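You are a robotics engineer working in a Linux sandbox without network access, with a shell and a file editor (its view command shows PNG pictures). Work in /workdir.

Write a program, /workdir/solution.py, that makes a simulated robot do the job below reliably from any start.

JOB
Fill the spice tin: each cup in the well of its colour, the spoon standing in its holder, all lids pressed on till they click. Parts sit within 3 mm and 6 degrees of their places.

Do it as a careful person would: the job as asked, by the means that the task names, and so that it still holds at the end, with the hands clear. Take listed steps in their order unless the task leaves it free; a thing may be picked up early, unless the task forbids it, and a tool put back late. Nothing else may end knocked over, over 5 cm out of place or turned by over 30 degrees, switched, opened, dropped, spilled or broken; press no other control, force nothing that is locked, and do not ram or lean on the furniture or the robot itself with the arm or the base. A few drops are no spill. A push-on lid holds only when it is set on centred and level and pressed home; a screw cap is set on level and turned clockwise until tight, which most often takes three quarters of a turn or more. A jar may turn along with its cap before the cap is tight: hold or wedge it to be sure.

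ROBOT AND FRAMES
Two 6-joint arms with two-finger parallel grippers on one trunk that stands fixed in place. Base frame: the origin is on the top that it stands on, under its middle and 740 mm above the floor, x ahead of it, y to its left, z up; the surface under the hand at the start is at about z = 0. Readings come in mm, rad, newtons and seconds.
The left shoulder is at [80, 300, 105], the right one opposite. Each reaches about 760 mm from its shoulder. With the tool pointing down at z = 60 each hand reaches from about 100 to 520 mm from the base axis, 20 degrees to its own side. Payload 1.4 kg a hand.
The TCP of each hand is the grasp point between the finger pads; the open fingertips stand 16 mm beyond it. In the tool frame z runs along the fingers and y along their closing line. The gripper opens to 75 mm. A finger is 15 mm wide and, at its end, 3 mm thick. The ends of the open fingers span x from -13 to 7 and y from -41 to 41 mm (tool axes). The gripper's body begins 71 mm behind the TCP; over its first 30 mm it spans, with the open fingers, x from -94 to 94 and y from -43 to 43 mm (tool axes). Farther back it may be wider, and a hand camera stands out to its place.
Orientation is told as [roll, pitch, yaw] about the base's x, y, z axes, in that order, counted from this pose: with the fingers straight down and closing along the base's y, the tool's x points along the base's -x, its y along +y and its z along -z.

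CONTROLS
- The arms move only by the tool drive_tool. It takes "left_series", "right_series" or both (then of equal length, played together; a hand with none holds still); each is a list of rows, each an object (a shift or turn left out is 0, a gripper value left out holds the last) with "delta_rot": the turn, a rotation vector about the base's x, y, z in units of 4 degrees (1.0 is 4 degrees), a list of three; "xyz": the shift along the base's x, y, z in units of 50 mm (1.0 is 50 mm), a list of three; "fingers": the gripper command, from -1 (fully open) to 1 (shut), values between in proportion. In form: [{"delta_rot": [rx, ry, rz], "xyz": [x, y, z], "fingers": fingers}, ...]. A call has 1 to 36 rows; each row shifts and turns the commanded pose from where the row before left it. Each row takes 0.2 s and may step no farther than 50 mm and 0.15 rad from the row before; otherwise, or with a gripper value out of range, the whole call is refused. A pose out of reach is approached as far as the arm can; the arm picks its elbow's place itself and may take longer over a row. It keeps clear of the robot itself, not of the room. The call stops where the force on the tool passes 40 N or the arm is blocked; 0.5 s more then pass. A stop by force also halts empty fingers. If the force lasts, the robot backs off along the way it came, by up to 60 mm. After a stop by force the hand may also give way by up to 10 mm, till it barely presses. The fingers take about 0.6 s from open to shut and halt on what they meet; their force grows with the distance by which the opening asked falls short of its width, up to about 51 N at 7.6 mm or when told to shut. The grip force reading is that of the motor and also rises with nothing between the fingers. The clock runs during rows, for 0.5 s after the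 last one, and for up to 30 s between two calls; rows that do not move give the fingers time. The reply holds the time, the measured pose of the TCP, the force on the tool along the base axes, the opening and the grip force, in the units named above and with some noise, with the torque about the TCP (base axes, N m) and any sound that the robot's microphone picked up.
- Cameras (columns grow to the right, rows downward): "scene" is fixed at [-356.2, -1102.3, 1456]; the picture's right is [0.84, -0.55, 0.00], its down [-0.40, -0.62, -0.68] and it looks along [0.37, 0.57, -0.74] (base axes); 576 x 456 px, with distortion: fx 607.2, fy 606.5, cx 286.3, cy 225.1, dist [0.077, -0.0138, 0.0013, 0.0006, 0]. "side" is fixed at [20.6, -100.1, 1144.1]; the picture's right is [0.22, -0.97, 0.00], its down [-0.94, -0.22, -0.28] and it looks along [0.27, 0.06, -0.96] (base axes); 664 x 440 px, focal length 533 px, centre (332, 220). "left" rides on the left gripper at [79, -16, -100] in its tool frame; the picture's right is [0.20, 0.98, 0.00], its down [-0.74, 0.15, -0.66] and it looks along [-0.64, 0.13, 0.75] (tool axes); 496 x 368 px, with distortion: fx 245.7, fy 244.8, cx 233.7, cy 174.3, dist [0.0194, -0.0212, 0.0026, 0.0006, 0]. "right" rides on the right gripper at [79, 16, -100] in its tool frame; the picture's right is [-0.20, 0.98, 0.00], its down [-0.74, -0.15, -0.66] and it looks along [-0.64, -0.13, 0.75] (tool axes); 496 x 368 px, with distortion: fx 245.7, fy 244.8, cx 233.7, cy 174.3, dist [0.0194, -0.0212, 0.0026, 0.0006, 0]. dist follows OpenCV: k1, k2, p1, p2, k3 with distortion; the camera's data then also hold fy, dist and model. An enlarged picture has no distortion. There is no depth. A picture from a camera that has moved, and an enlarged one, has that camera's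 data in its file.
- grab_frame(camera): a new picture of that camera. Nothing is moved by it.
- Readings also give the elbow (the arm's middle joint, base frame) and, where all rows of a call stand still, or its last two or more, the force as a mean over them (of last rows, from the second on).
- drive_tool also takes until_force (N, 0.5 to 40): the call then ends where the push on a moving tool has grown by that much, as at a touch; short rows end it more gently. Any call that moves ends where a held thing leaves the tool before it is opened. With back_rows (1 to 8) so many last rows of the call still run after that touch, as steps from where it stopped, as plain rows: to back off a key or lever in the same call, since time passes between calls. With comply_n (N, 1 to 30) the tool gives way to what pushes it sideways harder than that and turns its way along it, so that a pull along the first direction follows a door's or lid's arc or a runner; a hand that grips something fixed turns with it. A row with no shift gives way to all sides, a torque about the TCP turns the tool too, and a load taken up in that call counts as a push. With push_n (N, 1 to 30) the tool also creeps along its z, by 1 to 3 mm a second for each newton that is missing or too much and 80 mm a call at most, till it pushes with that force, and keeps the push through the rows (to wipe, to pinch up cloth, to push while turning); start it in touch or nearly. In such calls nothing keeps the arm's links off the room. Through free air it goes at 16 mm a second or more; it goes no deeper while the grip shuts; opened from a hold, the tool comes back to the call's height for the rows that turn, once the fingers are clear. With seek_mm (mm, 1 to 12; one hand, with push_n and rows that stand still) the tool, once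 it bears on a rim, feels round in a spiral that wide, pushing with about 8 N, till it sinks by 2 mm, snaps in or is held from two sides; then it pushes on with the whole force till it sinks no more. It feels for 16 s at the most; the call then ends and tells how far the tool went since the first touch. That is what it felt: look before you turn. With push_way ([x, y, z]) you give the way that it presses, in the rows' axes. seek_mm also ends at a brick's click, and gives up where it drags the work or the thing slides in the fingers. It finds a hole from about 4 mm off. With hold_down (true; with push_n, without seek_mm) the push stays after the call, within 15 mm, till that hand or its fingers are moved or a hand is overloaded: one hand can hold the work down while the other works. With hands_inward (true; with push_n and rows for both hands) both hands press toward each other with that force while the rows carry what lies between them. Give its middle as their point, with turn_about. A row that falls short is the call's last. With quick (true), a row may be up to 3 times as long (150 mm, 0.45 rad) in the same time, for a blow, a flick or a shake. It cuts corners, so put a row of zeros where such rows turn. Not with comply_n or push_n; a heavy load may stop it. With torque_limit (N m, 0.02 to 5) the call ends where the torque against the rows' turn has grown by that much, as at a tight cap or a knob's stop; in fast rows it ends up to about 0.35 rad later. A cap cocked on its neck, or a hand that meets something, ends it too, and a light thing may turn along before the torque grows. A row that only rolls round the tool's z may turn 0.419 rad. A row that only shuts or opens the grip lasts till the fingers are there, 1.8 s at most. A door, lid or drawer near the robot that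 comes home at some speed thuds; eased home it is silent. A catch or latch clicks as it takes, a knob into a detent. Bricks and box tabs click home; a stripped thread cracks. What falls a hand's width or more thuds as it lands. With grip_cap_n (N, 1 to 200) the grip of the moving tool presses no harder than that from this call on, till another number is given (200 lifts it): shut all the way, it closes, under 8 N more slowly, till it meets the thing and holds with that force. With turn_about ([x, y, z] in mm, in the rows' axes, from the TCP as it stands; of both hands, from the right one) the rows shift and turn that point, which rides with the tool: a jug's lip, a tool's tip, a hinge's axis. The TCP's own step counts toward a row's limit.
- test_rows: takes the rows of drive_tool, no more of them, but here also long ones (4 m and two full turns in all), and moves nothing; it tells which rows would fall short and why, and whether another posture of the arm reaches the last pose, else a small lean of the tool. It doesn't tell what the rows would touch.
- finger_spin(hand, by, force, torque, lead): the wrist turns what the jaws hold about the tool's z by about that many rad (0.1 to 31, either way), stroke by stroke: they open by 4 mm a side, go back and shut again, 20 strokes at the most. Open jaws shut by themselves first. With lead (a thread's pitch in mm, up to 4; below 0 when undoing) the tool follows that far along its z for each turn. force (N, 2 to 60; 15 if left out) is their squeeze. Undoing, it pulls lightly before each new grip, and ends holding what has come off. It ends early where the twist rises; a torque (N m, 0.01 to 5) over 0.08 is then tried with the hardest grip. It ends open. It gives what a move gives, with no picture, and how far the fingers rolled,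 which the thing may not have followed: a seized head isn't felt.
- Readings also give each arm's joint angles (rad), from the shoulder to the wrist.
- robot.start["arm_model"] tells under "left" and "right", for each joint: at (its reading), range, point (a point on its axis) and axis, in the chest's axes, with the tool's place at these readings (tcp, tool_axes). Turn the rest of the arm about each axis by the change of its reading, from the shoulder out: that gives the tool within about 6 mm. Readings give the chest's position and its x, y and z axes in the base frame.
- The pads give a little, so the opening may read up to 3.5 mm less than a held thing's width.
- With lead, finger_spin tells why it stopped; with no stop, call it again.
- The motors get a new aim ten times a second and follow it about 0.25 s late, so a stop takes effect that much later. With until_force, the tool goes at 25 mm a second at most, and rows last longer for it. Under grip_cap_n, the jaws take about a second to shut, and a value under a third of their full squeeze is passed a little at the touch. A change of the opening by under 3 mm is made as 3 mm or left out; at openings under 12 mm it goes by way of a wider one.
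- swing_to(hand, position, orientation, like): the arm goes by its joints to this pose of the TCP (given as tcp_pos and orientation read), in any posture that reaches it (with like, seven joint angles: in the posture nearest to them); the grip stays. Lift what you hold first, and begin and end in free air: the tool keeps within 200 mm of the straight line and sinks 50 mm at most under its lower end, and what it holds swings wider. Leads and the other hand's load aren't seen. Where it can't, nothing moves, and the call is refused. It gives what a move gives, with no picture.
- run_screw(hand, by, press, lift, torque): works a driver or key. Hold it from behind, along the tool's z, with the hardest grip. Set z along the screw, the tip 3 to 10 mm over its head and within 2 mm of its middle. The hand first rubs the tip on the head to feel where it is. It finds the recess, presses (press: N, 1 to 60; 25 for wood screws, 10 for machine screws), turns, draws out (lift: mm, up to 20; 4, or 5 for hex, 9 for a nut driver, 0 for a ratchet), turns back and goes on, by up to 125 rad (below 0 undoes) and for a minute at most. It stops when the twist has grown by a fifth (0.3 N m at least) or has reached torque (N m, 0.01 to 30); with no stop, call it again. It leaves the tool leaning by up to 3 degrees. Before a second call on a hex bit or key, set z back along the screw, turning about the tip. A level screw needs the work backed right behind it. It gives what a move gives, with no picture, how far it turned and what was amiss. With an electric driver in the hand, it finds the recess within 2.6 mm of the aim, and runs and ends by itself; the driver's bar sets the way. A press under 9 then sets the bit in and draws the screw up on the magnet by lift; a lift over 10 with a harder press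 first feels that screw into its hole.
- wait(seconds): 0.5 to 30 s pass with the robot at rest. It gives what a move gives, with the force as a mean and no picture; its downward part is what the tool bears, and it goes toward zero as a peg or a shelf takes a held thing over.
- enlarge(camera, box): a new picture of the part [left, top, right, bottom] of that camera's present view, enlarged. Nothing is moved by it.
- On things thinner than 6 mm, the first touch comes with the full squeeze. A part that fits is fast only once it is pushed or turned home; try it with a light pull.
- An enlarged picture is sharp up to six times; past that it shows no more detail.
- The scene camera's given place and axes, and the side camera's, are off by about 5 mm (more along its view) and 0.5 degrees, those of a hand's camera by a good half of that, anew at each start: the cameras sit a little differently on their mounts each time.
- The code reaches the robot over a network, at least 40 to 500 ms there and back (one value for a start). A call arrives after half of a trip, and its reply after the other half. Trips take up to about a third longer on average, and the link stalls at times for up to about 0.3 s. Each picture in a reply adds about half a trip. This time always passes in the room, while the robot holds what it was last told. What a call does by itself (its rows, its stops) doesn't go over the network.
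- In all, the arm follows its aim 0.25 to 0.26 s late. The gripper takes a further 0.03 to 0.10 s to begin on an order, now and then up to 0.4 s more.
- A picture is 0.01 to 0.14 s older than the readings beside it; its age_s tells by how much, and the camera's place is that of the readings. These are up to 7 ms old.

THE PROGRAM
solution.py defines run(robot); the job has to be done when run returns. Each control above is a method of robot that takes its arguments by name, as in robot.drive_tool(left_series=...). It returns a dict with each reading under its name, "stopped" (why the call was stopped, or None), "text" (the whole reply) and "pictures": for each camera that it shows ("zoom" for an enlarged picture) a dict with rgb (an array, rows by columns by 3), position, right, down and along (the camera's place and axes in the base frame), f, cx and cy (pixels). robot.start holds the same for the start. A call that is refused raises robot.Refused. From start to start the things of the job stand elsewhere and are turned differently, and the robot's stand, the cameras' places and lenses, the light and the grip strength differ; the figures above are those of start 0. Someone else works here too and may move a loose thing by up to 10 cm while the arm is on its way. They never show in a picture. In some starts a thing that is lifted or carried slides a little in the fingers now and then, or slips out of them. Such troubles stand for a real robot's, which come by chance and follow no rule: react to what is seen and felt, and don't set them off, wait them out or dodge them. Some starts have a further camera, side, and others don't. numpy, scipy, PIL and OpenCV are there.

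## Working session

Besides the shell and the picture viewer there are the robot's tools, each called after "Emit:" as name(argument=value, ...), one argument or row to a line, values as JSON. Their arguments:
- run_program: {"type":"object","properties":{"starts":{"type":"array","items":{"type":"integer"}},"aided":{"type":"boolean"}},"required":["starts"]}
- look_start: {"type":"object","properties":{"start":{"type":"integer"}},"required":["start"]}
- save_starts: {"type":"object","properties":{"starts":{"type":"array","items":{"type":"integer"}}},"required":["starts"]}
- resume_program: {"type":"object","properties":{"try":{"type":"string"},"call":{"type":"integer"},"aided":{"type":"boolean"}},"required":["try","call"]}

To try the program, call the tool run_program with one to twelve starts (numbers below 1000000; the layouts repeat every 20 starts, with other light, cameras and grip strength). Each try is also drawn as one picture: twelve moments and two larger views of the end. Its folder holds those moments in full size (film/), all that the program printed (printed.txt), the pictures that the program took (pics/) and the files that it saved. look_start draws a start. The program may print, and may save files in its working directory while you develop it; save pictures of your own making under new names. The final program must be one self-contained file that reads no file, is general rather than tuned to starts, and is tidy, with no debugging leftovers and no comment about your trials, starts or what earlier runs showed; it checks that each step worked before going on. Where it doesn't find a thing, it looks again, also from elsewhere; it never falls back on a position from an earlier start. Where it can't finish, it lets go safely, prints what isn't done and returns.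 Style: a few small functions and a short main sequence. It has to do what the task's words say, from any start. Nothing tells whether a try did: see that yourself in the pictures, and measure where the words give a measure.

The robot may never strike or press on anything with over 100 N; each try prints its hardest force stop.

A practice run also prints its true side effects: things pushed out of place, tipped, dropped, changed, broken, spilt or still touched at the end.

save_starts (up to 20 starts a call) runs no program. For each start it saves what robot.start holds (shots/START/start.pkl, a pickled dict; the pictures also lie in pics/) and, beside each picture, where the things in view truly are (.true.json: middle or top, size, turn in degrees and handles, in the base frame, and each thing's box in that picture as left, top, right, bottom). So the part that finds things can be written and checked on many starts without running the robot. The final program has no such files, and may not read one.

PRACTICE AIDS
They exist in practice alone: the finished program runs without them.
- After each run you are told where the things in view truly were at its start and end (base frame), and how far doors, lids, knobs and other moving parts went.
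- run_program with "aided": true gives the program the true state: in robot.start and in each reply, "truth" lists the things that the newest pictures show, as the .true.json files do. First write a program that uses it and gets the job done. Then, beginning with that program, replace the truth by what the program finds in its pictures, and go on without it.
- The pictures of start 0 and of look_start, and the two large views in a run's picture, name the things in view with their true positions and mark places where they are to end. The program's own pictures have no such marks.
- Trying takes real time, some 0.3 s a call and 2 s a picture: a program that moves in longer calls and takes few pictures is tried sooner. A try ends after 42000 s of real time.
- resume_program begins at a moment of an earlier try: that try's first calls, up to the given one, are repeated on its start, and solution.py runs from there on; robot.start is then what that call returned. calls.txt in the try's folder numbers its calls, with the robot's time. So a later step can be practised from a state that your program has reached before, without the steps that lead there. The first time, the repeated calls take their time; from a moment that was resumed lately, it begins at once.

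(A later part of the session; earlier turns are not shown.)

```bash
cd /workdir; cat > ov.py <<'E'
import pickle, json, numpy as np, cv2
ims=[];ims2=[]
for s in range(20):
    d=pickle.load(open(f'shots/{s}/start.pkl','rb'))
    t=json.load(open(f'shots/{s}/pics/000_scene.true.json'))
    print(s, list(d['pictures']), d['left_tcp_pos'], d['right_tcp_pos'], d['chest position'])
    for c,p in d['pictures'].items():
        print('    ',c,p['rgb'].shape, np.round(p['position']), round(p['f']), p.get('dist'))
    print('    ',[(x['name'].split()[0] if 'lid' not in x['name'] else 'lid',int(x['centre'][0]),int(x['centre'][1]),int(x['yaw'])) for x in t['things']], {tuple(x['size']) for x in t['things']})
    im=d['pictures']['side']['rgb'] if 'side' in d['pictures'] else None
    ims.append(cv2.resize(im,(664,440)))
    ims2.append(cv2.resize(d['pictures']['scene']['rgb'],(576,456)))
for k in range(0,20,6):
    l=ims[k:k+6]
    while len(l)<6: l.append(np.zeros_like(ims[0]))
    cv2.imwrite(f'pics/side_{k}.png',np.vstack([np.hstack(l[:3]),np.hstack(l[3:])])[...,::-1])
    l=ims2[k:k+6]
    while len(l)<6: l.append(np.zeros_like(ims2[0]))
    cv2.imwrite(f'pics/scene_{k}.png',np.vstack([np.hstack(l[:3]),np.hstack(l[3:])])[...,::-1])
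E
python3 ov.py
```

```text
0 ['scene', 'right', 'left', 'side'] [397.2, 293.0, 128.7] [397.9, -294.2, 124.2] [0.2, -0.1, 105.0]
     scene (456, 576, 3) [ -356. -1102.  1456.] 607 [ 0.077  -0.0138  0.0013  0.0006  0.    ]
     right (368, 496, 3) [ 321. -279.  225.] 246 [ 0.0194 -0.0212  0.0026  0.0006  0.    ]
     left (368, 496, 3) [319. 277. 229.] 246 [ 0.0194 -0.0212  0.0026  0.0006  0.    ]
     side (440, 664, 3) [  21. -100. 1144.] 533 None
     [('round', 377, -86, -84), ('little', 447, 369, -90), ('mustard', 237, 94, -90), ('masoor', 237, 186, -90), ('turmeric', 238, 278, -90), ('fennel', 239, 370, -90), ('cumin', 341, 94, -90), ('chilli', 341, 186, -90), ('urad', 342, 278, -90), ('lid', 343, 370, -90), ('lid', 445, 93, -90), ('lid', 445, 185, -90), ('lid', 446, 277, -90), ('lid', 221, -308, -84), ('lid', 324, -297, -84), ('lid', 427, -285, -84)] {(56.0, 56.0, 42.0), (58.0, 58.0, 24.0), (192.0, 192.0, 50.0), (15.0, 6.0, 53.0)}
1 ['scene', 'right', 'left', 'side'] [398.2, 293.8, 125.5] [397.5, -294.2, 124.4] [0.3, 0.0, 105.0]
     scene (456, 576, 3) [-335. -968. 1098.] 607 [ 0.077  -0.0138  0.0013  0.0006  0.    ]
     right (368, 496, 3) [ 321. -278.  225.] 246 [ 0.0194 -0.0212  0.0026  0.0006  0.    ]
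     left (368, 496, 3) [320. 278. 226.] 246 [ 0.0194 -0.0212  0.0026  0.0006  0.    ]
     side (440, 664, 3) [-212. -383. 1422.] 604 None
     [('round', 345, -199, -89), ('little', 412, 263, -89), ('mustard', 207, -16, -89), ('masoor', 206, 76, -89), ('turmeric', 205, 168, -89), ('fennel', 203, 260, -89), ('cumin', 311, -14, -89), ('chilli', 310, 78, -89), ('urad', 309, 170, -89), ('lid', 307, 262, -89), ('lid', 415, -13, -89), ('lid', 414, 79, -89), ('lid', 413, 171, -89), ('lid', 197, -387, -92), ('lid', 301, -391, -92), ('lid', 405, -394, -92)] {(56.0, 56.0, 42.0), (58.0, 58.0, 24.0), (192.0, 192.0, 50.0), (15.0, 6.0, 53.0)}
2 ['scene', 'right', 'left', 'side'] [397.0, 293.6, 117.4] [397.1, -294.5, 124.5] [-0.0, 0.0, 105.0]
     scene (456, 576, 3) [-285. -630.  787.] 464 [ 0.077  -0.0138  0.0013  0.0006  0.    ]
     right (368, 496, 3) [ 321. -278.  225.] 246 [ 0.0194 -0.0212  0.0026  0.0006  0.    ]
     left (368, 496, 3) [319. 278. 218.] 246 [ 0.0194 -0.0212  0.0026  0.0006  0.    ]
     side (440, 664, 3) [-281.  481.  765.] 592 None
     [('round', 393, -106, -80), ('little', 450, 373, -88), ('mustard', 252, 90, -88), ('masoor', 248, 182, -88), ('turmeric', 245, 274, -88), ('fennel', 241, 366, -88), ('cumin', 356, 94, -88), ('chilli', 352, 186, -88), ('urad', 349, 278, -88), ('lid', 345, 369, -88), ('lid', 460, 98, -88), ('lid', 456, 189, -88), ('lid', 453, 281, -88), ('lid', 247, -294, -92), ('lid', 351, -297, -92), ('lid', 455, -300, -92)] {(56.0, 56.0, 42.0), (58.0, 58.0, 24.0), (192.0, 192.0, 50.0), (15.0, 6.0, 53.0)}
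3 ['scene', 'right', 'left', 'side'] [397.4, 294.2, 117.1] [397.7, -295.0, 124.5] [0.1, -0.2, 105.1]
     scene (456, 576, 3) [-223. -549.  879.] 469 [ 0.077  -0.0138  0.0013  0.0006  0.    ]
     right (368, 496, 3) [ 321. -279.  225.] 246 [ 0.0194 -0.0212  0.0026  0.0006  0.    ]
     left (368, 496, 3) [319. 278. 218.] 246 [ 0.0194 -0.0212  0.0026  0.0006  0.    ]
     side (440, 664, 3) [  41.  -35. 1124.] 565 None
     [('round', 388, -107, -91), ('little', 445, 349, -89), ('mustard', 240, 71, -89), ('masoor', 239, 163, -89), ('turmeric', 238, 255, -89), ('fennel', 237, 347, -89), ('cumin', 344, 72, -89), ('chilli', 343, 164, -89), ('urad', 342, 256, -89), ('lid', 341, 348, -89), ('lid', 448, 73, -89), ('lid', 447, 165, -89), ('lid', 446, 257, -89), ('lid', 251, -276, -90), ('lid', 355, -277, -90), ('lid', 459, -277, -90)] {(56.0, 56.0, 42.0), (58.0, 58.0, 24.0), (192.0, 192.0, 50.0), (15.0, 6.0, 53.0)}
4 ['scene', 'right', 'left', 'side'] [397.0, 293.4, 117.2] [397.8, -293.5, 125.1] [0.1, 0.0, 105.0]
     scene (456, 576, 3) [  149. -1035.   748.] 426 [ 0.077  -0.0138  0.0013  0.0006  0.    ]
     right (368, 496, 3) [ 321. -278.  226.] 246 [ 0.0194 -0.0212  0.0026  0.0006  0.    ]
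     left (368, 496, 3) [319. 278. 218.] 246 [ 0.0194 -0.0212  0.0026  0.0006  0.    ]
     side (440, 664, 3) [ -91.   13. 1469.] 604 None
     [('round', 361, -272, -89), ('little', 447, 208, -88), ('mustard', 250, -76, -88), ('masoor', 246, 16, -88), ('turmeric', 242, 108, -88), ('fennel', 239, 200, -88), ('cumin', 354, -72, -88), ('chilli', 350, 20, -88), ('urad', 346, 112, -88), ('lid', 343, 204, -88), ('lid', 458, -68, -88), ('lid', 454, 24, -88), ('lid', 450, 116, -88), ('lid', 240, -447, -89), ('lid', 344, -445, -89), ('lid', 448, -442, -89)] {(56.0, 56.0, 42.0), (58.0, 58.0, 24.0), (192.0, 192.0, 50.0), (15.0, 6.0, 53.0)}
5 ['scene', 'right', 'left', 'side'] [397.1, 294.4, 119.9] [396.8, -294.6, 126.0] [-0.2, -0.1, 105.1]
     scene (456, 576, 3) [  97. -264. 1142.] 453 [ 0.077  -0.0138  0.0013  0.0006  0.    ]
     right (368, 496, 3) [ 320. -279.  226.] 246 [ 0.0194 -0.0212  0.0026  0.0006  0.    ]
     left (368, 496, 3) [319. 278. 220.] 246 [ 0.0194 -0.0212  0.0026  0.0006  0.    ]
     side (440, 664, 3) [ 498.   47. 1474.] 604 None
     [('round', 378, -204, -92), ('little', 468, 253, -90), ('mustard', 260, -23, -90), ('masoor', 260, 69, -90), ('turmeric', 260, 161, -90), ('fennel', 260, 253, -90), ('cumin', 364, -23, -90), ('chilli', 364, 69, -90), ('urad', 364, 161, -90), ('lid', 364, 253, -90), ('lid', 468, -23, -90), ('lid', 468, 69, -90), ('lid', 468, 161, -90), ('lid', 244, -387, -87), ('lid', 347, -382, -87), ('lid', 451, -377, -87)] {(56.0, 56.0, 42.0), (58.0, 58.0, 24.0), (192.0, 192.0, 50.0), (15.0, 6.0, 53.0)}
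6 ['scene', 'right', 'left', 'side'] [397.4, 294.6, 117.3] [397.6, -294.5, 124.5] [0.0, 0.0, 104.8]
     scene (456, 576, 3) [  199. -1066.   774.] 419 [ 0.077  -0.0138  0.0013  0.0006  0.    ]
     right (368, 496, 3) [ 321. -279.  225.] 246 [ 0.0194 -0.0212  0.0026  0.0006  0.    ]
     left (368, 496, 3) [319. 278. 218.] 246 [ 0.0194 -0.0212  0.0026  0.0006  0.    ]
     side (440, 664, 3) [ 1.000e+00 -1.640e+02  1.169e+03] 568 None
     [('round', 384, -300, -88), ('little', 439, 176, -87), ('mustard', 245, -111, -87), ('masoor', 240, -19, -87), ('turmeric', 236, 73, -87), ('fennel', 231, 165, -87), ('cumin', 349, -105, -87), ('chilli', 344, -14, -87), ('urad', 339, 78, -87), ('lid', 335, 170, -87), ('lid', 453, -100, -87), ('lid', 448, -8, -87), ('lid', 443, 84, -87), ('lid', 243, -489, -90), ('lid', 347, -488, -90), ('lid', 451, -488, -90)] {(56.0, 56.0, 42.0), (58.0, 58.0, 24.0), (192.0, 192.0, 50.0), (15.0, 6.0, 53.0)}
7 ['scene', 'right', 'left', 'side'] [396.7, 293.7, 117.4] [397.8, -294.6, 124.6] [-0.1, -0.0, 105.0]
     scene (456, 576, 3) [ -604. -1247.  1172.] 607 [ 0.077  -0.0138  0.0013  0.0006  0.    ]
     right (368, 496, 3) [ 321. -279.  225.] 246 [ 0.0194 -0.0212  0.0026  0.0006  0.    ]
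     left (368, 496, 3) [318. 278. 218.] 246 [ 0.0194 -0.0212  0.0026  0.0006  0.    ]
     side (440, 664, 3) [-144. -128. 1098.] 535 None
     [('round', 332, -100, -90), ('little', 408, 353, -94), ('mustard', 182, 93, -94), ('masoor', 188, 184, -94), ('turmeric', 194, 276, -94), ('fennel', 201, 368, -94), ('cumin', 285, 85, -94), ('chilli', 292, 177, -94), ('urad', 298, 269, -94), ('lid', 304, 361, -94), ('lid', 389, 78, -94), ('lid', 395, 170, -94), ('lid', 402, 262, -94), ('lid', 206, -277, -94), ('lid', 310, -285, -94), ('lid', 414, -293, -94)] {(56.0, 56.0, 42.0), (58.0, 58.0, 24.0), (192.0, 192.0, 50.0), (15.0, 6.0, 53.0)}
8 ['scene', 'right', 'left', 'side'] [397.6, 293.2, 116.7] [397.2, -293.7, 124.7] [-0.2, 0.0, 105.0]
     scene (456, 576, 3) [ -107. -1002.  1603.] 607 [ 0.077  -0.0138  0.0013  0.0006  0.    ]
     right (368, 496, 3) [ 321. -278.  226.] 246 [ 0.0194 -0.0212  0.0026  0.0006  0.    ]
     left (368, 496, 3) [320. 277. 217.] 246 [ 0.0194 -0.0212  0.0026  0.0006  0.    ]
     side (440, 664, 3) [-276.  464.  789.] 595 None
     [('round', 406, -83, -88), ('little', 449, 377, -88), ('mustard', 252, 93, -88), ('masoor', 248, 185, -88), ('turmeric', 245, 277, -88), ('fennel', 241, 369, -88), ('cumin', 356, 97, -88), ('chilli', 352, 189, -88), ('urad', 348, 281, -88), ('lid', 345, 373, -88), ('lid', 460, 102, -88), ('lid', 456, 193, -88), ('lid', 452, 285, -88), ('lid', 246, -291, -90), ('lid', 350, -292, -90), ('lid', 454, -293, -90)] {(56.0, 56.0, 42.0), (58.0, 58.0, 24.0), (192.0, 192.0, 50.0), (15.0, 6.0, 53.0)}
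9 ['scene', 'right', 'left', 'side'] [396.8, 294.7, 117.1] [398.0, -294.2, 124.4] [0.1, -0.2, 105.0]
     scene (456, 576, 3) [ -280. -1060.  1602.] 607 [ 0.077  -0.0138  0.0013  0.0006  0.    ]
     right (368, 496, 3) [ 321. -278.  225.] 246 [ 0.0194 -0.0212  0.0026  0.0006  0.    ]
     left (368, 496, 3) [319. 278. 218.] 246 [ 0.0194 -0.0212  0.0026  0.0006  0.    ]
     side (440, 664, 3) [-56. 277. 994.] 577 None
     [('round', 404, -248, -88), ('little', 464, 210, -92), ('mustard', 243, -56, -92), ('masoor', 247, 36, -92), ('turmeric', 251, 127, -92), ('fennel', 255, 219, -92), ('cumin', 347, -61, -92), ('chilli', 351, 31, -92), ('urad', 355, 123, -92), ('lid', 359, 215, -92), ('lid', 451, -65, -92), ('lid', 455, 27, -92), ('lid', 459, 118, -92), ('lid', 260, -425, -90), ('lid', 364, -425, -90), ('lid', 468, -425, -90)] {(56.0, 56.0, 42.0), (58.0, 58.0, 24.0), (192.0, 192.0, 50.0), (15.0, 6.0, 53.0)}
10 ['scene', 'right', 'left', 'side'] [397.7, 294.0, 117.0] [397.6, -294.6, 123.9] [-0.0, 0.0, 105.0]
     scene (456, 576, 3) [-304.  368.  815.] 607 [ 0.077  -0.0138  0.0013  0.0006  0.    ]
     right (368, 496, 3) [ 321. -279.  225.] 246 [ 0.0194 -0.0212  0.0026  0.0006  0.    ]
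     left (368, 496, 3) [319. 278. 217.] 246 [ 0.0194 -0.0212  0.0026  0.0006  0.    ]
     side (440, 664, 3) [  166. -1301.  1030.] 564 None
     [('round', 312, -303, -87), ('little', 418, 153, -90), ('mustard', 210, -123, -90), ('masoor', 210, -31, -90), ('turmeric', 210, 61, -90), ('fennel', 210, 153, -90), ('cumin', 314, -123, -90), ('chilli', 314, -31, -90), ('urad', 314, 61, -90), ('lid', 314, 153, -90), ('lid', 418, -123, -90), ('lid', 418, -31, -90), ('lid', 418, 61, -90), ('lid', 210, -475, -90), ('lid', 314, -475, -90), ('lid', 418, -475, -90)] {(56.0, 56.0, 42.0), (58.0, 58.0, 24.0), (192.0, 192.0, 50.0), (15.0, 6.0, 53.0)}
11 ['scene', 'right', 'left', 'side'] [397.3, 293.1, 116.8] [397.3, -294.0, 124.3] [0.1, 0.1, 105.0]
     scene (456, 576, 3) [  371. -1259.  1453.] 607 [ 0.077  -0.0138  0.0013  0.0006  0.    ]
     right (368, 496, 3) [ 321. -278.  225.] 246 [ 0.0194 -0.0212  0.0026  0.0006  0.    ]
     left (368, 496, 3) [319. 277. 217.] 246 [ 0.0194 -0.0212  0.0026  0.0006  0.    ]
     side (440, 664, 3) [  93. -112. 1149.] 530 None
     [('round', 400, -115, -98), ('little', 451, 371, -88), ('mustard', 252, 89, -88), ('masoor', 249, 181, -88), ('turmeric', 246, 273, -88), ('fennel', 243, 365, -88), ('cumin', 355, 92, -88), ('chilli', 353, 184, -88), ('urad', 350, 276, -88), ('lid', 347, 368, -88), ('lid', 459, 95, -88), ('lid', 457, 187, -88), ('lid', 454, 279, -88), ('lid', 239, -297, -90), ('lid', 343, -297, -90), ('lid', 447, -297, -90)] {(56.0, 56.0, 42.0), (58.0, 58.0, 24.0), (192.0, 192.0, 50.0), (15.0, 6.0, 53.0)}
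12 ['scene', 'right', 'left', 'side'] [398.1, 293.6, 117.4] [397.8, -295.0, 124.2] [-0.1, -0.1, 105.0]
     scene (456, 576, 3) [-120. -844. 1246.] 607 [ 0.077  -0.0138  0.0013  0.0006  0.    ]
     right (368, 496, 3) [ 321. -279.  225.] 246 [ 0.0194 -0.0212  0.0026  0.0006  0.    ]
     left (368, 496, 3) [320. 278. 218.] 246 [ 0.0194 -0.0212  0.0026  0.0006  0.    ]
     side (440, 664, 3) [ 498. -907. 1246.] 499 None
     [('round', 375, -151, -96), ('little', 455, 309, -95), ('mustard', 225, 51, -95), ('masoor', 233, 142, -95), ('turmeric', 240, 234, -95), ('fennel', 247, 326, -95), ('cumin', 329, 42, -95), ('chilli', 336, 134, -95), ('urad', 344, 226, -95), ('lid', 351, 318, -95), ('lid', 433, 34, -95), ('lid', 440, 126, -95), ('lid', 447, 218, -95), ('lid', 249, -339, -90), ('lid', 353, -338, -90), ('lid', 457, -337, -90)] {(56.0, 56.0, 42.0), (58.0, 58.0, 24.0), (192.0, 192.0, 50.0), (15.0, 6.0, 53.0)}
13 ['scene', 'right', 'left', 'side'] [397.3, 293.9, 117.9] [397.7, -294.4, 124.8] [-0.1, 0.1, 104.9]
     scene (456, 576, 3) [ -898. -1461.  1605.] 607 [ 0.077  -0.0138  0.0013  0.0006  0.    ]
     right (368, 496, 3) [ 321. -278.  225.] 246 [ 0.0194 -0.0212  0.0026  0.0006  0.    ]
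     left (368, 496, 3) [319. 278. 218.] 246 [ 0.0194 -0.0212  0.0026  0.0006  0.    ]
     side (440, 664, 3) [-245. -748.  813.] 549 None
     [('round', 359, -201, -79), ('little', 456, 272, -90), ('mustard', 245, -3, -90), ('masoor', 246, 89, -90), ('turmeric', 247, 181, -90), ('fennel', 248, 273, -90), ('cumin', 349, -4, -90), ('chilli', 350, 88, -90), ('urad', 351, 180, -90), ('lid', 352, 272, -90), ('lid', 454, 88, -90), ('lid', 455, 180, -90), ('lid', 241, -400, -87), ('lid', 345, -395, -87), ('lid', 449, -389, -87), ('lid', 352, -569, -87)] {(58.0, 58.0, 24.0), (200.0, 200.0, 52.0), (15.0, 6.0, 53.0), (56.0, 56.0, 42.0), (192.0, 192.0, 50.0)}
14 ['scene', 'right', 'left', 'side'] [397.4, 293.6, 117.9] [397.4, -293.7, 124.7] [0.0, -0.1, 104.8]
     scene (456, 576, 3) [ -735. -1674.  1388.] 607 [ 0.077  -0.0138  0.0013  0.0006  0.    ]
     right (368, 496, 3) [ 321. -278.  225.] 246 [ 0.0194 -0.0212  0.0026  0.0006  0.    ]
     left (368, 496, 3) [319. 278. 218.] 246 [ 0.0194 -0.0212  0.0026  0.0006  0.    ]
     side (440, 664, 3) [ 408. -695.  943.] 380 None
     [('round', 385, -101, -89), ('mustard', 240, 97, -92), ('masoor', 242, 189, -92), ('turmeric', 245, 281, -92), ('fennel', 248, 373, -92), ('cumin', 344, 94, -92), ('chilli', 346, 186, -92), ('urad', 349, 278, -92), ('lid', 352, 370, -92), ('lid', 448, 91, -92), ('lid', 450, 183, -92), ('lid', 453, 275, -92), ('lid', 246, -290, -88), ('lid', 350, -285, -88), ('lid', 454, -281, -88), ('lid', 355, -460, -88)] {(56.0, 56.0, 42.0), (200.0, 200.0, 52.0), (192.0, 192.0, 50.0), (58.0, 58.0, 24.0)}
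15 ['scene', 'right', 'left', 'side'] [397.8, 294.0, 120.0] [396.1, -293.9, 125.6] [-0.1, 0.1, 105.1]
     scene (456, 576, 3) [-316. -667.  691.] 463 [ 0.077  -0.0138  0.0013  0.0006  0.    ]
     right (368, 496, 3) [ 320. -278.  226.] 246 [ 0.0194 -0.0212  0.0026  0.0006  0.    ]
     left (368, 496, 3) [319. 278. 220.] 246 [ 0.0194 -0.0212  0.0026  0.0006  0.    ]
     side (440, 664, 3) [-314.  506.  691.] 595 None
     [('round', 383, -100, -87), ('little', 442, 367, -86), ('mustard', 253, 77, -86), ('masoor', 247, 169, -86), ('turmeric', 240, 260, -86), ('fennel', 234, 352, -86), ('cumin', 357, 84, -86), ('chilli', 350, 176, -86), ('urad', 344, 268, -86), ('lid', 338, 359, -86), ('lid', 460, 91, -86), ('lid', 454, 183, -86), ('lid', 448, 275, -86), ('lid', 254, -275, -91), ('lid', 358, -276, -91), ('lid', 462, -278, -91)] {(56.0, 56.0, 42.0), (58.0, 58.0, 24.0), (192.0, 192.0, 50.0), (15.0, 6.0, 53.0)}
16 ['scene', 'right', 'left', 'side'] [397.8, 293.5, 116.8] [397.3, -293.9, 124.4] [-0.0, -0.0, 105.2]
     scene (456, 576, 3) [ -586. -1141.  1228.] 607 [ 0.077  -0.0138  0.0013  0.0006  0.    ]
     right (368, 496, 3) [ 321. -278.  225.] 246 [ 0.0194 -0.0212  0.0026  0.0006  0.    ]
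     left (368, 496, 3) [320. 277. 217.] 246 [ 0.0194 -0.0212  0.0026  0.0006  0.    ]
     side (440, 664, 3) [  98. -132. 1138.] 540 None
     [('round', 402, -98, -90), ('mustard', 245, 88, -88), ('masoor', 242, 180, -88), ('turmeric', 238, 272, -88), ('fennel', 234, 364, -88), ('cumin', 349, 92, -88), ('chilli', 346, 184, -88), ('urad', 342, 276, -88), ('lid', 338, 368, -88), ('lid', 453, 96, -88), ('lid', 449, 188, -88), ('lid', 446, 280, -88), ('lid', 239, -269, -91), ('lid', 343, -271, -91), ('lid', 447, -273, -91), ('lid', 338, -446, -91)] {(56.0, 56.0, 42.0), (200.0, 200.0, 52.0), (192.0, 192.0, 50.0), (58.0, 58.0, 24.0)}
17 ['scene', 'right', 'left', 'side'] [396.5, 294.2, 116.9] [397.3, -293.6, 124.4] [-0.3, -0.0, 105.1]
     scene (456, 576, 3) [ -547. -1020.  1449.] 607 [ 0.077  -0.0138  0.0013  0.0006  0.    ]
     right (368, 496, 3) [ 320. -278.  225.] 246 [ 0.0194 -0.0212  0.0026  0.0006  0.    ]
     left (368, 496, 3) [318. 278. 218.] 246 [ 0.0194 -0.0212  0.0026  0.0006  0.    ]
     side (440, 664, 3) [ -746. -2018.   916.] 604 None
     [('round', 407, -197, -90), ('little', 468, 253, -90), ('mustard', 260, -23, -90), ('masoor', 260, 69, -90), ('turmeric', 260, 161, -90), ('fennel', 260, 253, -90), ('cumin', 364, -23, -90), ('chilli', 364, 69, -90), ('urad', 364, 161, -90), ('lid', 364, 253, -90), ('lid', 468, -23, -90), ('lid', 468, 69, -90), ('lid', 468, 161, -90), ('lid', 239, -387, -87), ('lid', 343, -383, -87), ('lid', 447, -378, -87)] {(56.0, 56.0, 42.0), (58.0, 58.0, 24.0), (192.0, 192.0, 50.0), (15.0, 6.0, 53.0)}
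18 ['scene', 'right', 'left', 'side'] [397.5, 294.5, 122.0] [397.1, -294.2, 125.1] [-0.1, 0.0, 104.9]
     scene (456, 576, 3) [ 205. -927. 1209.] 542 [ 0.077  -0.0138  0.0013  0.0006  0.    ]
     right (368, 496, 3) [ 320. -279.  226.] 246 [ 0.0194 -0.0212  0.0026  0.0006  0.    ]
     left (368, 496, 3) [319. 278. 222.] 246 [ 0.0194 -0.0212  0.0026  0.0006  0.    ]
     side (440, 664, 3) [ -99.  -82. 1084.] 545 None
     [('round', 382, -113, -92), ('little', 443, 346, -90), ('mustard', 236, 69, -90), ('masoor', 235, 161, -90), ('turmeric', 235, 253, -90), ('fennel', 235, 345, -90), ('cumin', 340, 70, -90), ('chilli', 339, 162, -90), ('urad', 339, 254, -90), ('lid', 339, 346, -90), ('lid', 444, 70, -90), ('lid', 443, 162, -90), ('lid', 443, 254, -90), ('lid', 234, -294, -89), ('lid', 338, -291, -89), ('lid', 442, -289, -89)] {(56.0, 56.0, 42.0), (58.0, 58.0, 24.0), (192.0, 192.0, 50.0), (15.0, 6.0, 53.0)}
19 ['scene', 'right', 'left', 'side'] [398.1, 293.4, 116.7] [397.4, -293.5, 124.2] [-0.0, 0.1, 105.0]
     scene (456, 576, 3) [-345. -621.  798.] 465 [ 0.077  -0.0138  0.0013  0.0006  0.    ]
     right (368, 496, 3) [ 320. -278.  225.] 246 [ 0.0194 -0.0212  0.0026  0.0006  0.    ]
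     left (368, 496, 3) [320. 277. 217.] 246 [ 0.0194 -0.0212  0.0026  0.0006  0.    ]
     side (440, 664, 3) [-318.  474.  798.] 604 None
     [('round', 310, -105, -85), ('little', 398, 365, -91), ('mustard', 184, 94, -91), ('masoor', 186, 186, -91), ('turmeric', 188, 278, -91), ('fennel', 190, 370, -91), ('cumin', 288, 92, -91), ('chilli', 290, 184, -91), ('urad', 292, 275, -91), ('lid', 294, 367, -91), ('lid', 392, 89, -91), ('lid', 394, 181, -91), ('lid', 396, 273, -91), ('lid', 198, -298, -88), ('lid', 302, -294, -88), ('lid', 406, -291, -88)] {(56.0, 56.0, 42.0), (58.0, 58.0, 24.0), (192.0, 192.0, 50.0), (15.0, 6.0, 53.0)}
```

View /workdir/pics/side_0.png

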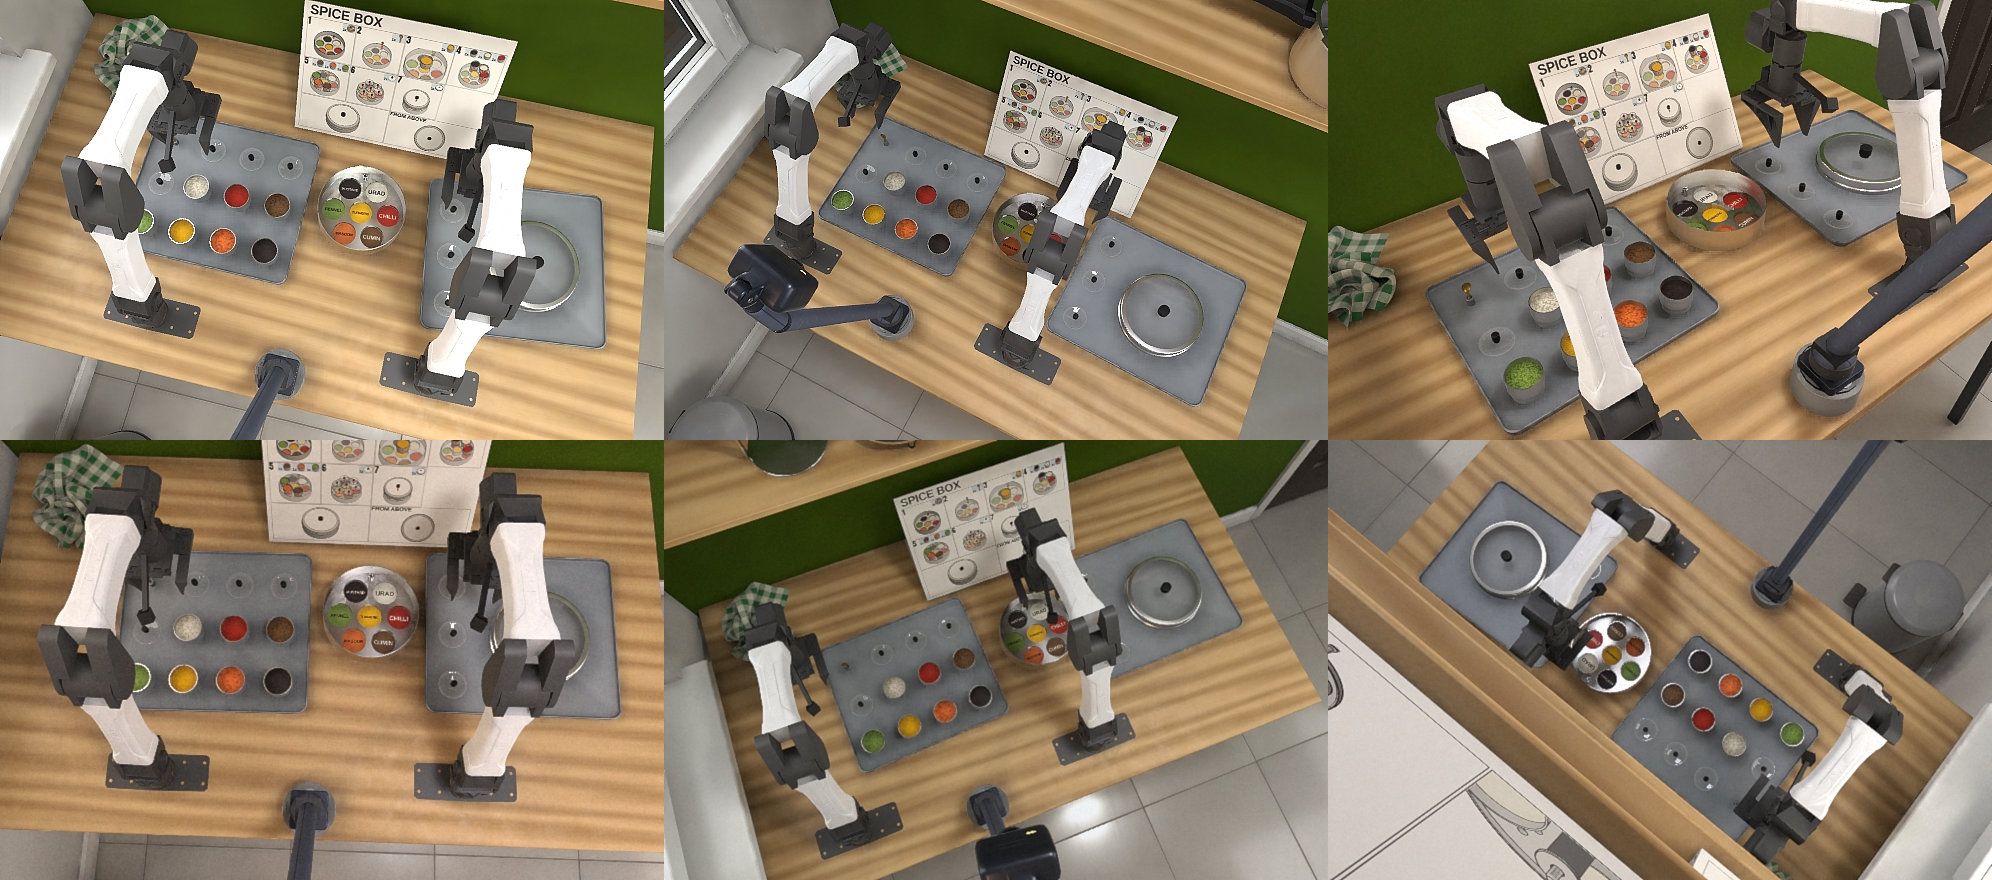

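View /workdir/pics/scene_0.png

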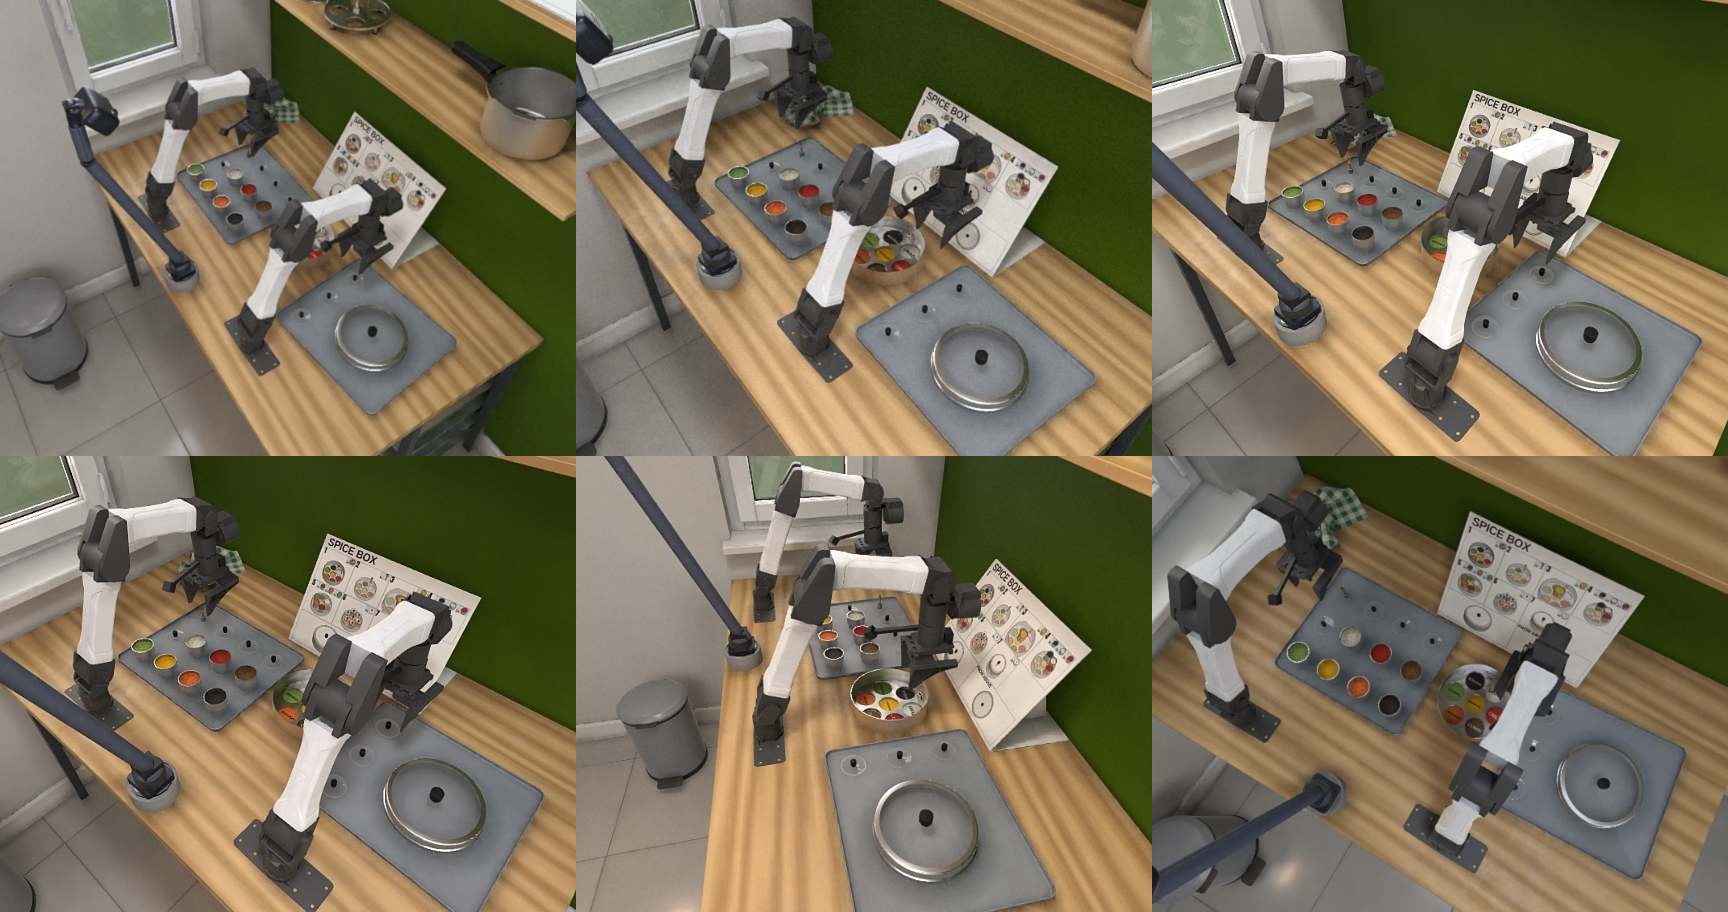

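```bash
cd /workdir; cat > solution.py <<'E'
import numpy as np, cv2
def run(robot):
    print([k for k in dir(robot) if not k.startswith('_')])
    print(robot.start.get('truth'))
    for cam,box in [('side',[295,0,410,85]),('side',[400,20,520,110]),('side',[295,55,410,140]),('side',[390,75,510,165]),('side',[310,160,415,260]),('side',[200,130,310,230]),('scene',[325,295,420,380])]:
        r=robot.enlarge(camera=cam,box=box)
        p=r['pictures']['zoom']
        print({k:(v.shape if k=='rgb' else v) for k,v in p.items()})
    print(r['text'])
    print(r.keys())
E
```

```text
(no output)
```

Emit:
run_program(
  starts=[0],
  aided=true,
)

```text
start 0: the program ran to its end; ended at 3 s after 7 calls; force stops 0; side effects: none; picture: runs/002_start0/film.png
truly, at the start (base frame, mm): round spice tin middle [377.0, -86.0, 25.0], turned -84.0 degrees; little brass spoon middle [447.0, 369.0, 30.0], turned -90.0 degrees; mustard cup middle [237.0, 94.0, 25.0], turned -90.0 degrees; masoor cup middle [237.0, 186.0, 25.0], turned -90.0 degrees; turmeric cup middle [238.0, 278.0, 25.0], turned -90.0 degrees; fennel cup middle [239.0, 370.0, 25.0], turned -90.0 degrees; cumin cup middle [341.0, 94.0, 25.0], turned -90.0 degrees; chilli cup middle [341.0, 186.0, 25.0], turned -90.0 degrees; urad cup middle [342.0, 278.0, 25.0], turned -90.0 degrees; clear cup lid middle [343.0, 370.0, 16.0], turned -90.0 degrees; clear cup lid middle [445.0, 93.0, 16.0], turned -90.0 degrees; clear cup lid middle [445.0, 185.0, 16.0], turned -90.0 degrees; clear cup lid middle [446.0, 277.0, 16.0], turned -90.0 degrees; clear cup lid middle [221.0, -308.0, 16.0], turned -84.0 degrees; clear cup lid middle [324.0, -297.0, 16.0], turned -84.0 degrees; clear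 cup lid middle [427.0, -285.0, 16.0], turned -84.0 degrees
truly, at the end (base frame, mm): round spice tin middle [377.0, -86.0, 25.0], turned -84.0 degrees; little brass spoon middle [447.0, 369.0, 30.0], turned -90.0 degrees; mustard cup middle [237.0, 94.0, 25.0], turned -90.0 degrees; masoor cup middle [237.0, 186.0, 25.0], turned -90.0 degrees; turmeric cup middle [238.0, 278.0, 25.0], turned -90.0 degrees; fennel cup middle [239.0, 370.0, 25.0], turned -90.0 degrees; cumin cup middle [341.0, 94.0, 25.0], turned -90.0 degrees; chilli cup middle [341.0, 186.0, 25.0], turned -90.0 degrees; urad cup middle [342.0, 278.0, 25.0], turned -90.0 degrees; clear cup lid middle [343.0, 370.0, 16.0], turned -90.0 degrees; clear cup lid middle [445.0, 93.0, 16.0], turned -90.0 degrees; clear cup lid middle [445.0, 185.0, 16.0], turned -90.0 degrees; clear cup lid middle [446.0, 277.0, 16.0], turned -90.0 degrees; clear cup lid middle [221.0, -308.0, 16.0], turned -84.0 degrees; clear cup lid middle [324.0, -297.0, 16.0], turned -84.0 degrees; clear cup lid middle [427.0, -285.0, 16.0], turned -84.0 degrees
ar cup lid', 'centre': [446.0, 277.0, 16.0], 'size': [58.0, 58.0, 24.0], 'yaw': -90.0, 'tilt': 0, 'foot_top_z': [4.0, 28.0]}, {'name': 'clear cup lid', 'centre': [221.0, -308.0, 16.0], 'size': [58.0, 58.0, 24.0], 'yaw': -84.0, 'tilt': 0, 'foot_top_z': [4.0, 28.0]}, {'name': 'clear cup lid', 'centre': [324.0, -297.0, 16.0], 'size': [58.0, 58.0, 24.0], 'yaw': -84.0, 'tilt': 0, 'foot_top_z': [4.0, 28.0]}, {'name': 'clear cup lid', 'centre': [427.0, -285.0, 16.0], 'size': [58.0, 58.0, 24.0], 'yaw': -84.0, 'tilt': 0, 'foot_top_z': [4.0, 28.0]}]
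{'position': array([  20.6, -100.1, 1144.1]), 'right': array([ 0.2241, -0.9746,  0.    ]), 'down': array([-0.9355, -0.2151, -0.2802]), 'along': array([ 0.2731,  0.0628, -0.9599]), 'f': 2761.1, 'cx': 225.9, 'cy': 1138.8, 'age_s': 0.046, 'rgb': (440, 664, 3)}
{'position': array([  20.6, -100.1, 1144.1]), 'right': array([ 0.2241, -0.9746,  0.    ]), 'down': array([-0.9355, -0.2151, -0.2802]), 'along': array([ 0.2731,  0.0628, -0.9599]), 'f': 2607.7, 'cx': -293.8, 'cy': 977.8, 'age_s': 0.037, 'rgb': (440, 664, 3)}
{'position': array([  20.6, -100.1, 1144.1]), 'right': array([ 0.2241, -0.9746,  0.    ]), 'down': array([-0.9355, -0.2151, -0.2802]), 'along': array([ 0.2731,  0.0628, -0.9599]), 'f': 2761.1, 'cx': 225.9, 'cy': 854.1, 'age_s': 0.029, 'rgb': (440, 664, 3)}
{'position': array([  20.6, -100.1, 1144.1]), 'right': array([ 0.2241, -0.9746,  0.    ]), 'down': array([-0.9355, -0.2151, -0.2802]), 'along': array([ 0.2731,  0.0628, -0.9599]), 'f': 2607.7, 'cx': -244.9, 'cy': 708.9, 'age_s': 0.033, 'rgb': (440, 664, 3)}
{'position': array([  20.6, -100.1, 1144.1]), 'right': array([ 0.2241, -0.9746,  0.    ]), 'down': array([-0.9355, -0.2151, -0.2802]), 'along': array([ 0.2731,  0.0628, -0.9599]), 'f': 2346.9, 'cx': 197.8, 'cy': 264.0, 'age_s': 0.045, 'rgb': (440, 664, 3)}
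{'position': array([  20.6, -100.1, 1144.1]), 'right': array([ 0.2241, -0.9746,  0.    ]), 'down': array([-0.9355, -0.2151, -0.2802]), 'along': array([ 0.2731,  0.0628, -0.9599]), 'f': 2346.9, 'cx': 670.8, 'cy': 396.0, 'age_s': 0.036, 'rgb': (440, 664, 3)}
{'position': array([ -356.2, -1102.3,  1456. ]), 'right': array([ 0.8366, -0.5478,  0.    ]), 'down': array([-0.4028, -0.6152, -0.6777]), 'along': array([ 0.3712,  0.567 , -0.7354]), 'f': 3265.5, 'cx': -173.1, 'cy': -374.4, 'age_s': 0.047, 'rgb': (454, 576, 3)}
5.38 times; it has an f, cx and cy of its own
dict_keys(['stopped', 'text', '5.38 times; it has an f, cx and cy of its own', 'truth', 'pictures'])
```

```bash
cd /workdir; ls -R runs/002_start0 | head -50; cat runs/002_start0/calls.txt; head -c 600 runs/002_start0/printed.txt; cat > mont.py <<'E'
import sys, cv2, numpy as np
# usage: mont.py out cols scale files...
out,cols,scale=sys.argv[1],int(sys.argv[2]),float(sys.argv[3])
ims=[cv2.imread(f) for f in sys.argv[4:]]
h=max(i.shape[0] for i in ims);w=max(i.shape[1] for i in ims)
l=[]
for f,i in zip(sys.argv[4:],ims):
    c=np.zeros((h,w,3),np.uint8);c[:i.shape[0],:i.shape[1]]=i
    c=cv2.resize(c,None,fx=scale,fy=scale,interpolation=cv2.INTER_AREA if scale<1 else cv2.INTER_CUBIC)
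    cv2.putText(c,f.split('/')[-1][:-4],(3,14),0,0.45,(0,255,255),1)
    l.append(c)
while len(l)%cols: l.append(np.zeros_like(l[0]))
cv2.imwrite(out,np.vstack([np.hstack(l[k:k+cols]) for k in range(0,len(l),cols)]),[cv2.IMWRITE_JPEG_QUALITY,92])
E
python3 mont.py pics/m.png 2 1 $(ls runs/002_start0/pics/*zoom*.png | head -6)
```

```text
runs/002_start0:
calls.txt
film
film.png
pics
printed.txt
solution.py

runs/002_start0/film:
00_0s.png
01_0s.png
02_0s.png
03_0s.png
04_0s.png
05_0s.png
06_3s.png
07_3s.png
08_3s.png
09_3s.png
10_3s.png
11_3s.png

runs/002_start0/pics:
000_left.json
000_left.png
000_right.json
000_right.png
000_scene.json
000_scene.png
000_side.json
000_side.png
001_zoom.json
001_zoom.png
002_zoom.json
002_zoom.png
003_zoom.json
003_zoom.png
004_zoom.json
004_zoom.png
005_zoom.json
005_zoom.png
006_zoom.json
006_zoom.png
007_zoom.json
007_zoom.png
1 0.2 s enlarge
2 0.7 s enlarge
3 1.1 s enlarge
4 1.6 s enlarge
5 2.0 s enlarge
6 2.5 s enlarge
7 3.0 s enlarge
['Refused', 'start']
[{'name': 'round spice tin', 'centre': [377.0, -86.0, 25.0], 'size': [192.0, 192.0, 50.0], 'yaw': -84.0, 'tilt': 0, 'foot_top_z': [0.0, 50.0]}, {'name': 'little brass spoon', 'centre': [447.0, 369.0, 30.0], 'size': [15.0, 6.0, 53.0], 'yaw': -90.0, 'tilt': 0, 'foot_top_z': [4.0, 57.0]}, {'name': 'mustard cup', 'centre': [237.0, 94.0, 25.0], 'size': [56.0, 56.0, 42.0], 'yaw': -90.0, 'tilt': 0, 'foot_top_z': [4.0, 46.0]}, {'name': 'masoor cup', 'centre': [237.0, 186.0, 25.0], 'size': [56.0, 56.0, 42.0], 'yaw': -90.0, 'tilt': 0, 'foot_top_z': [4.0, 46.0]}, {'name': 'turmeric c
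```

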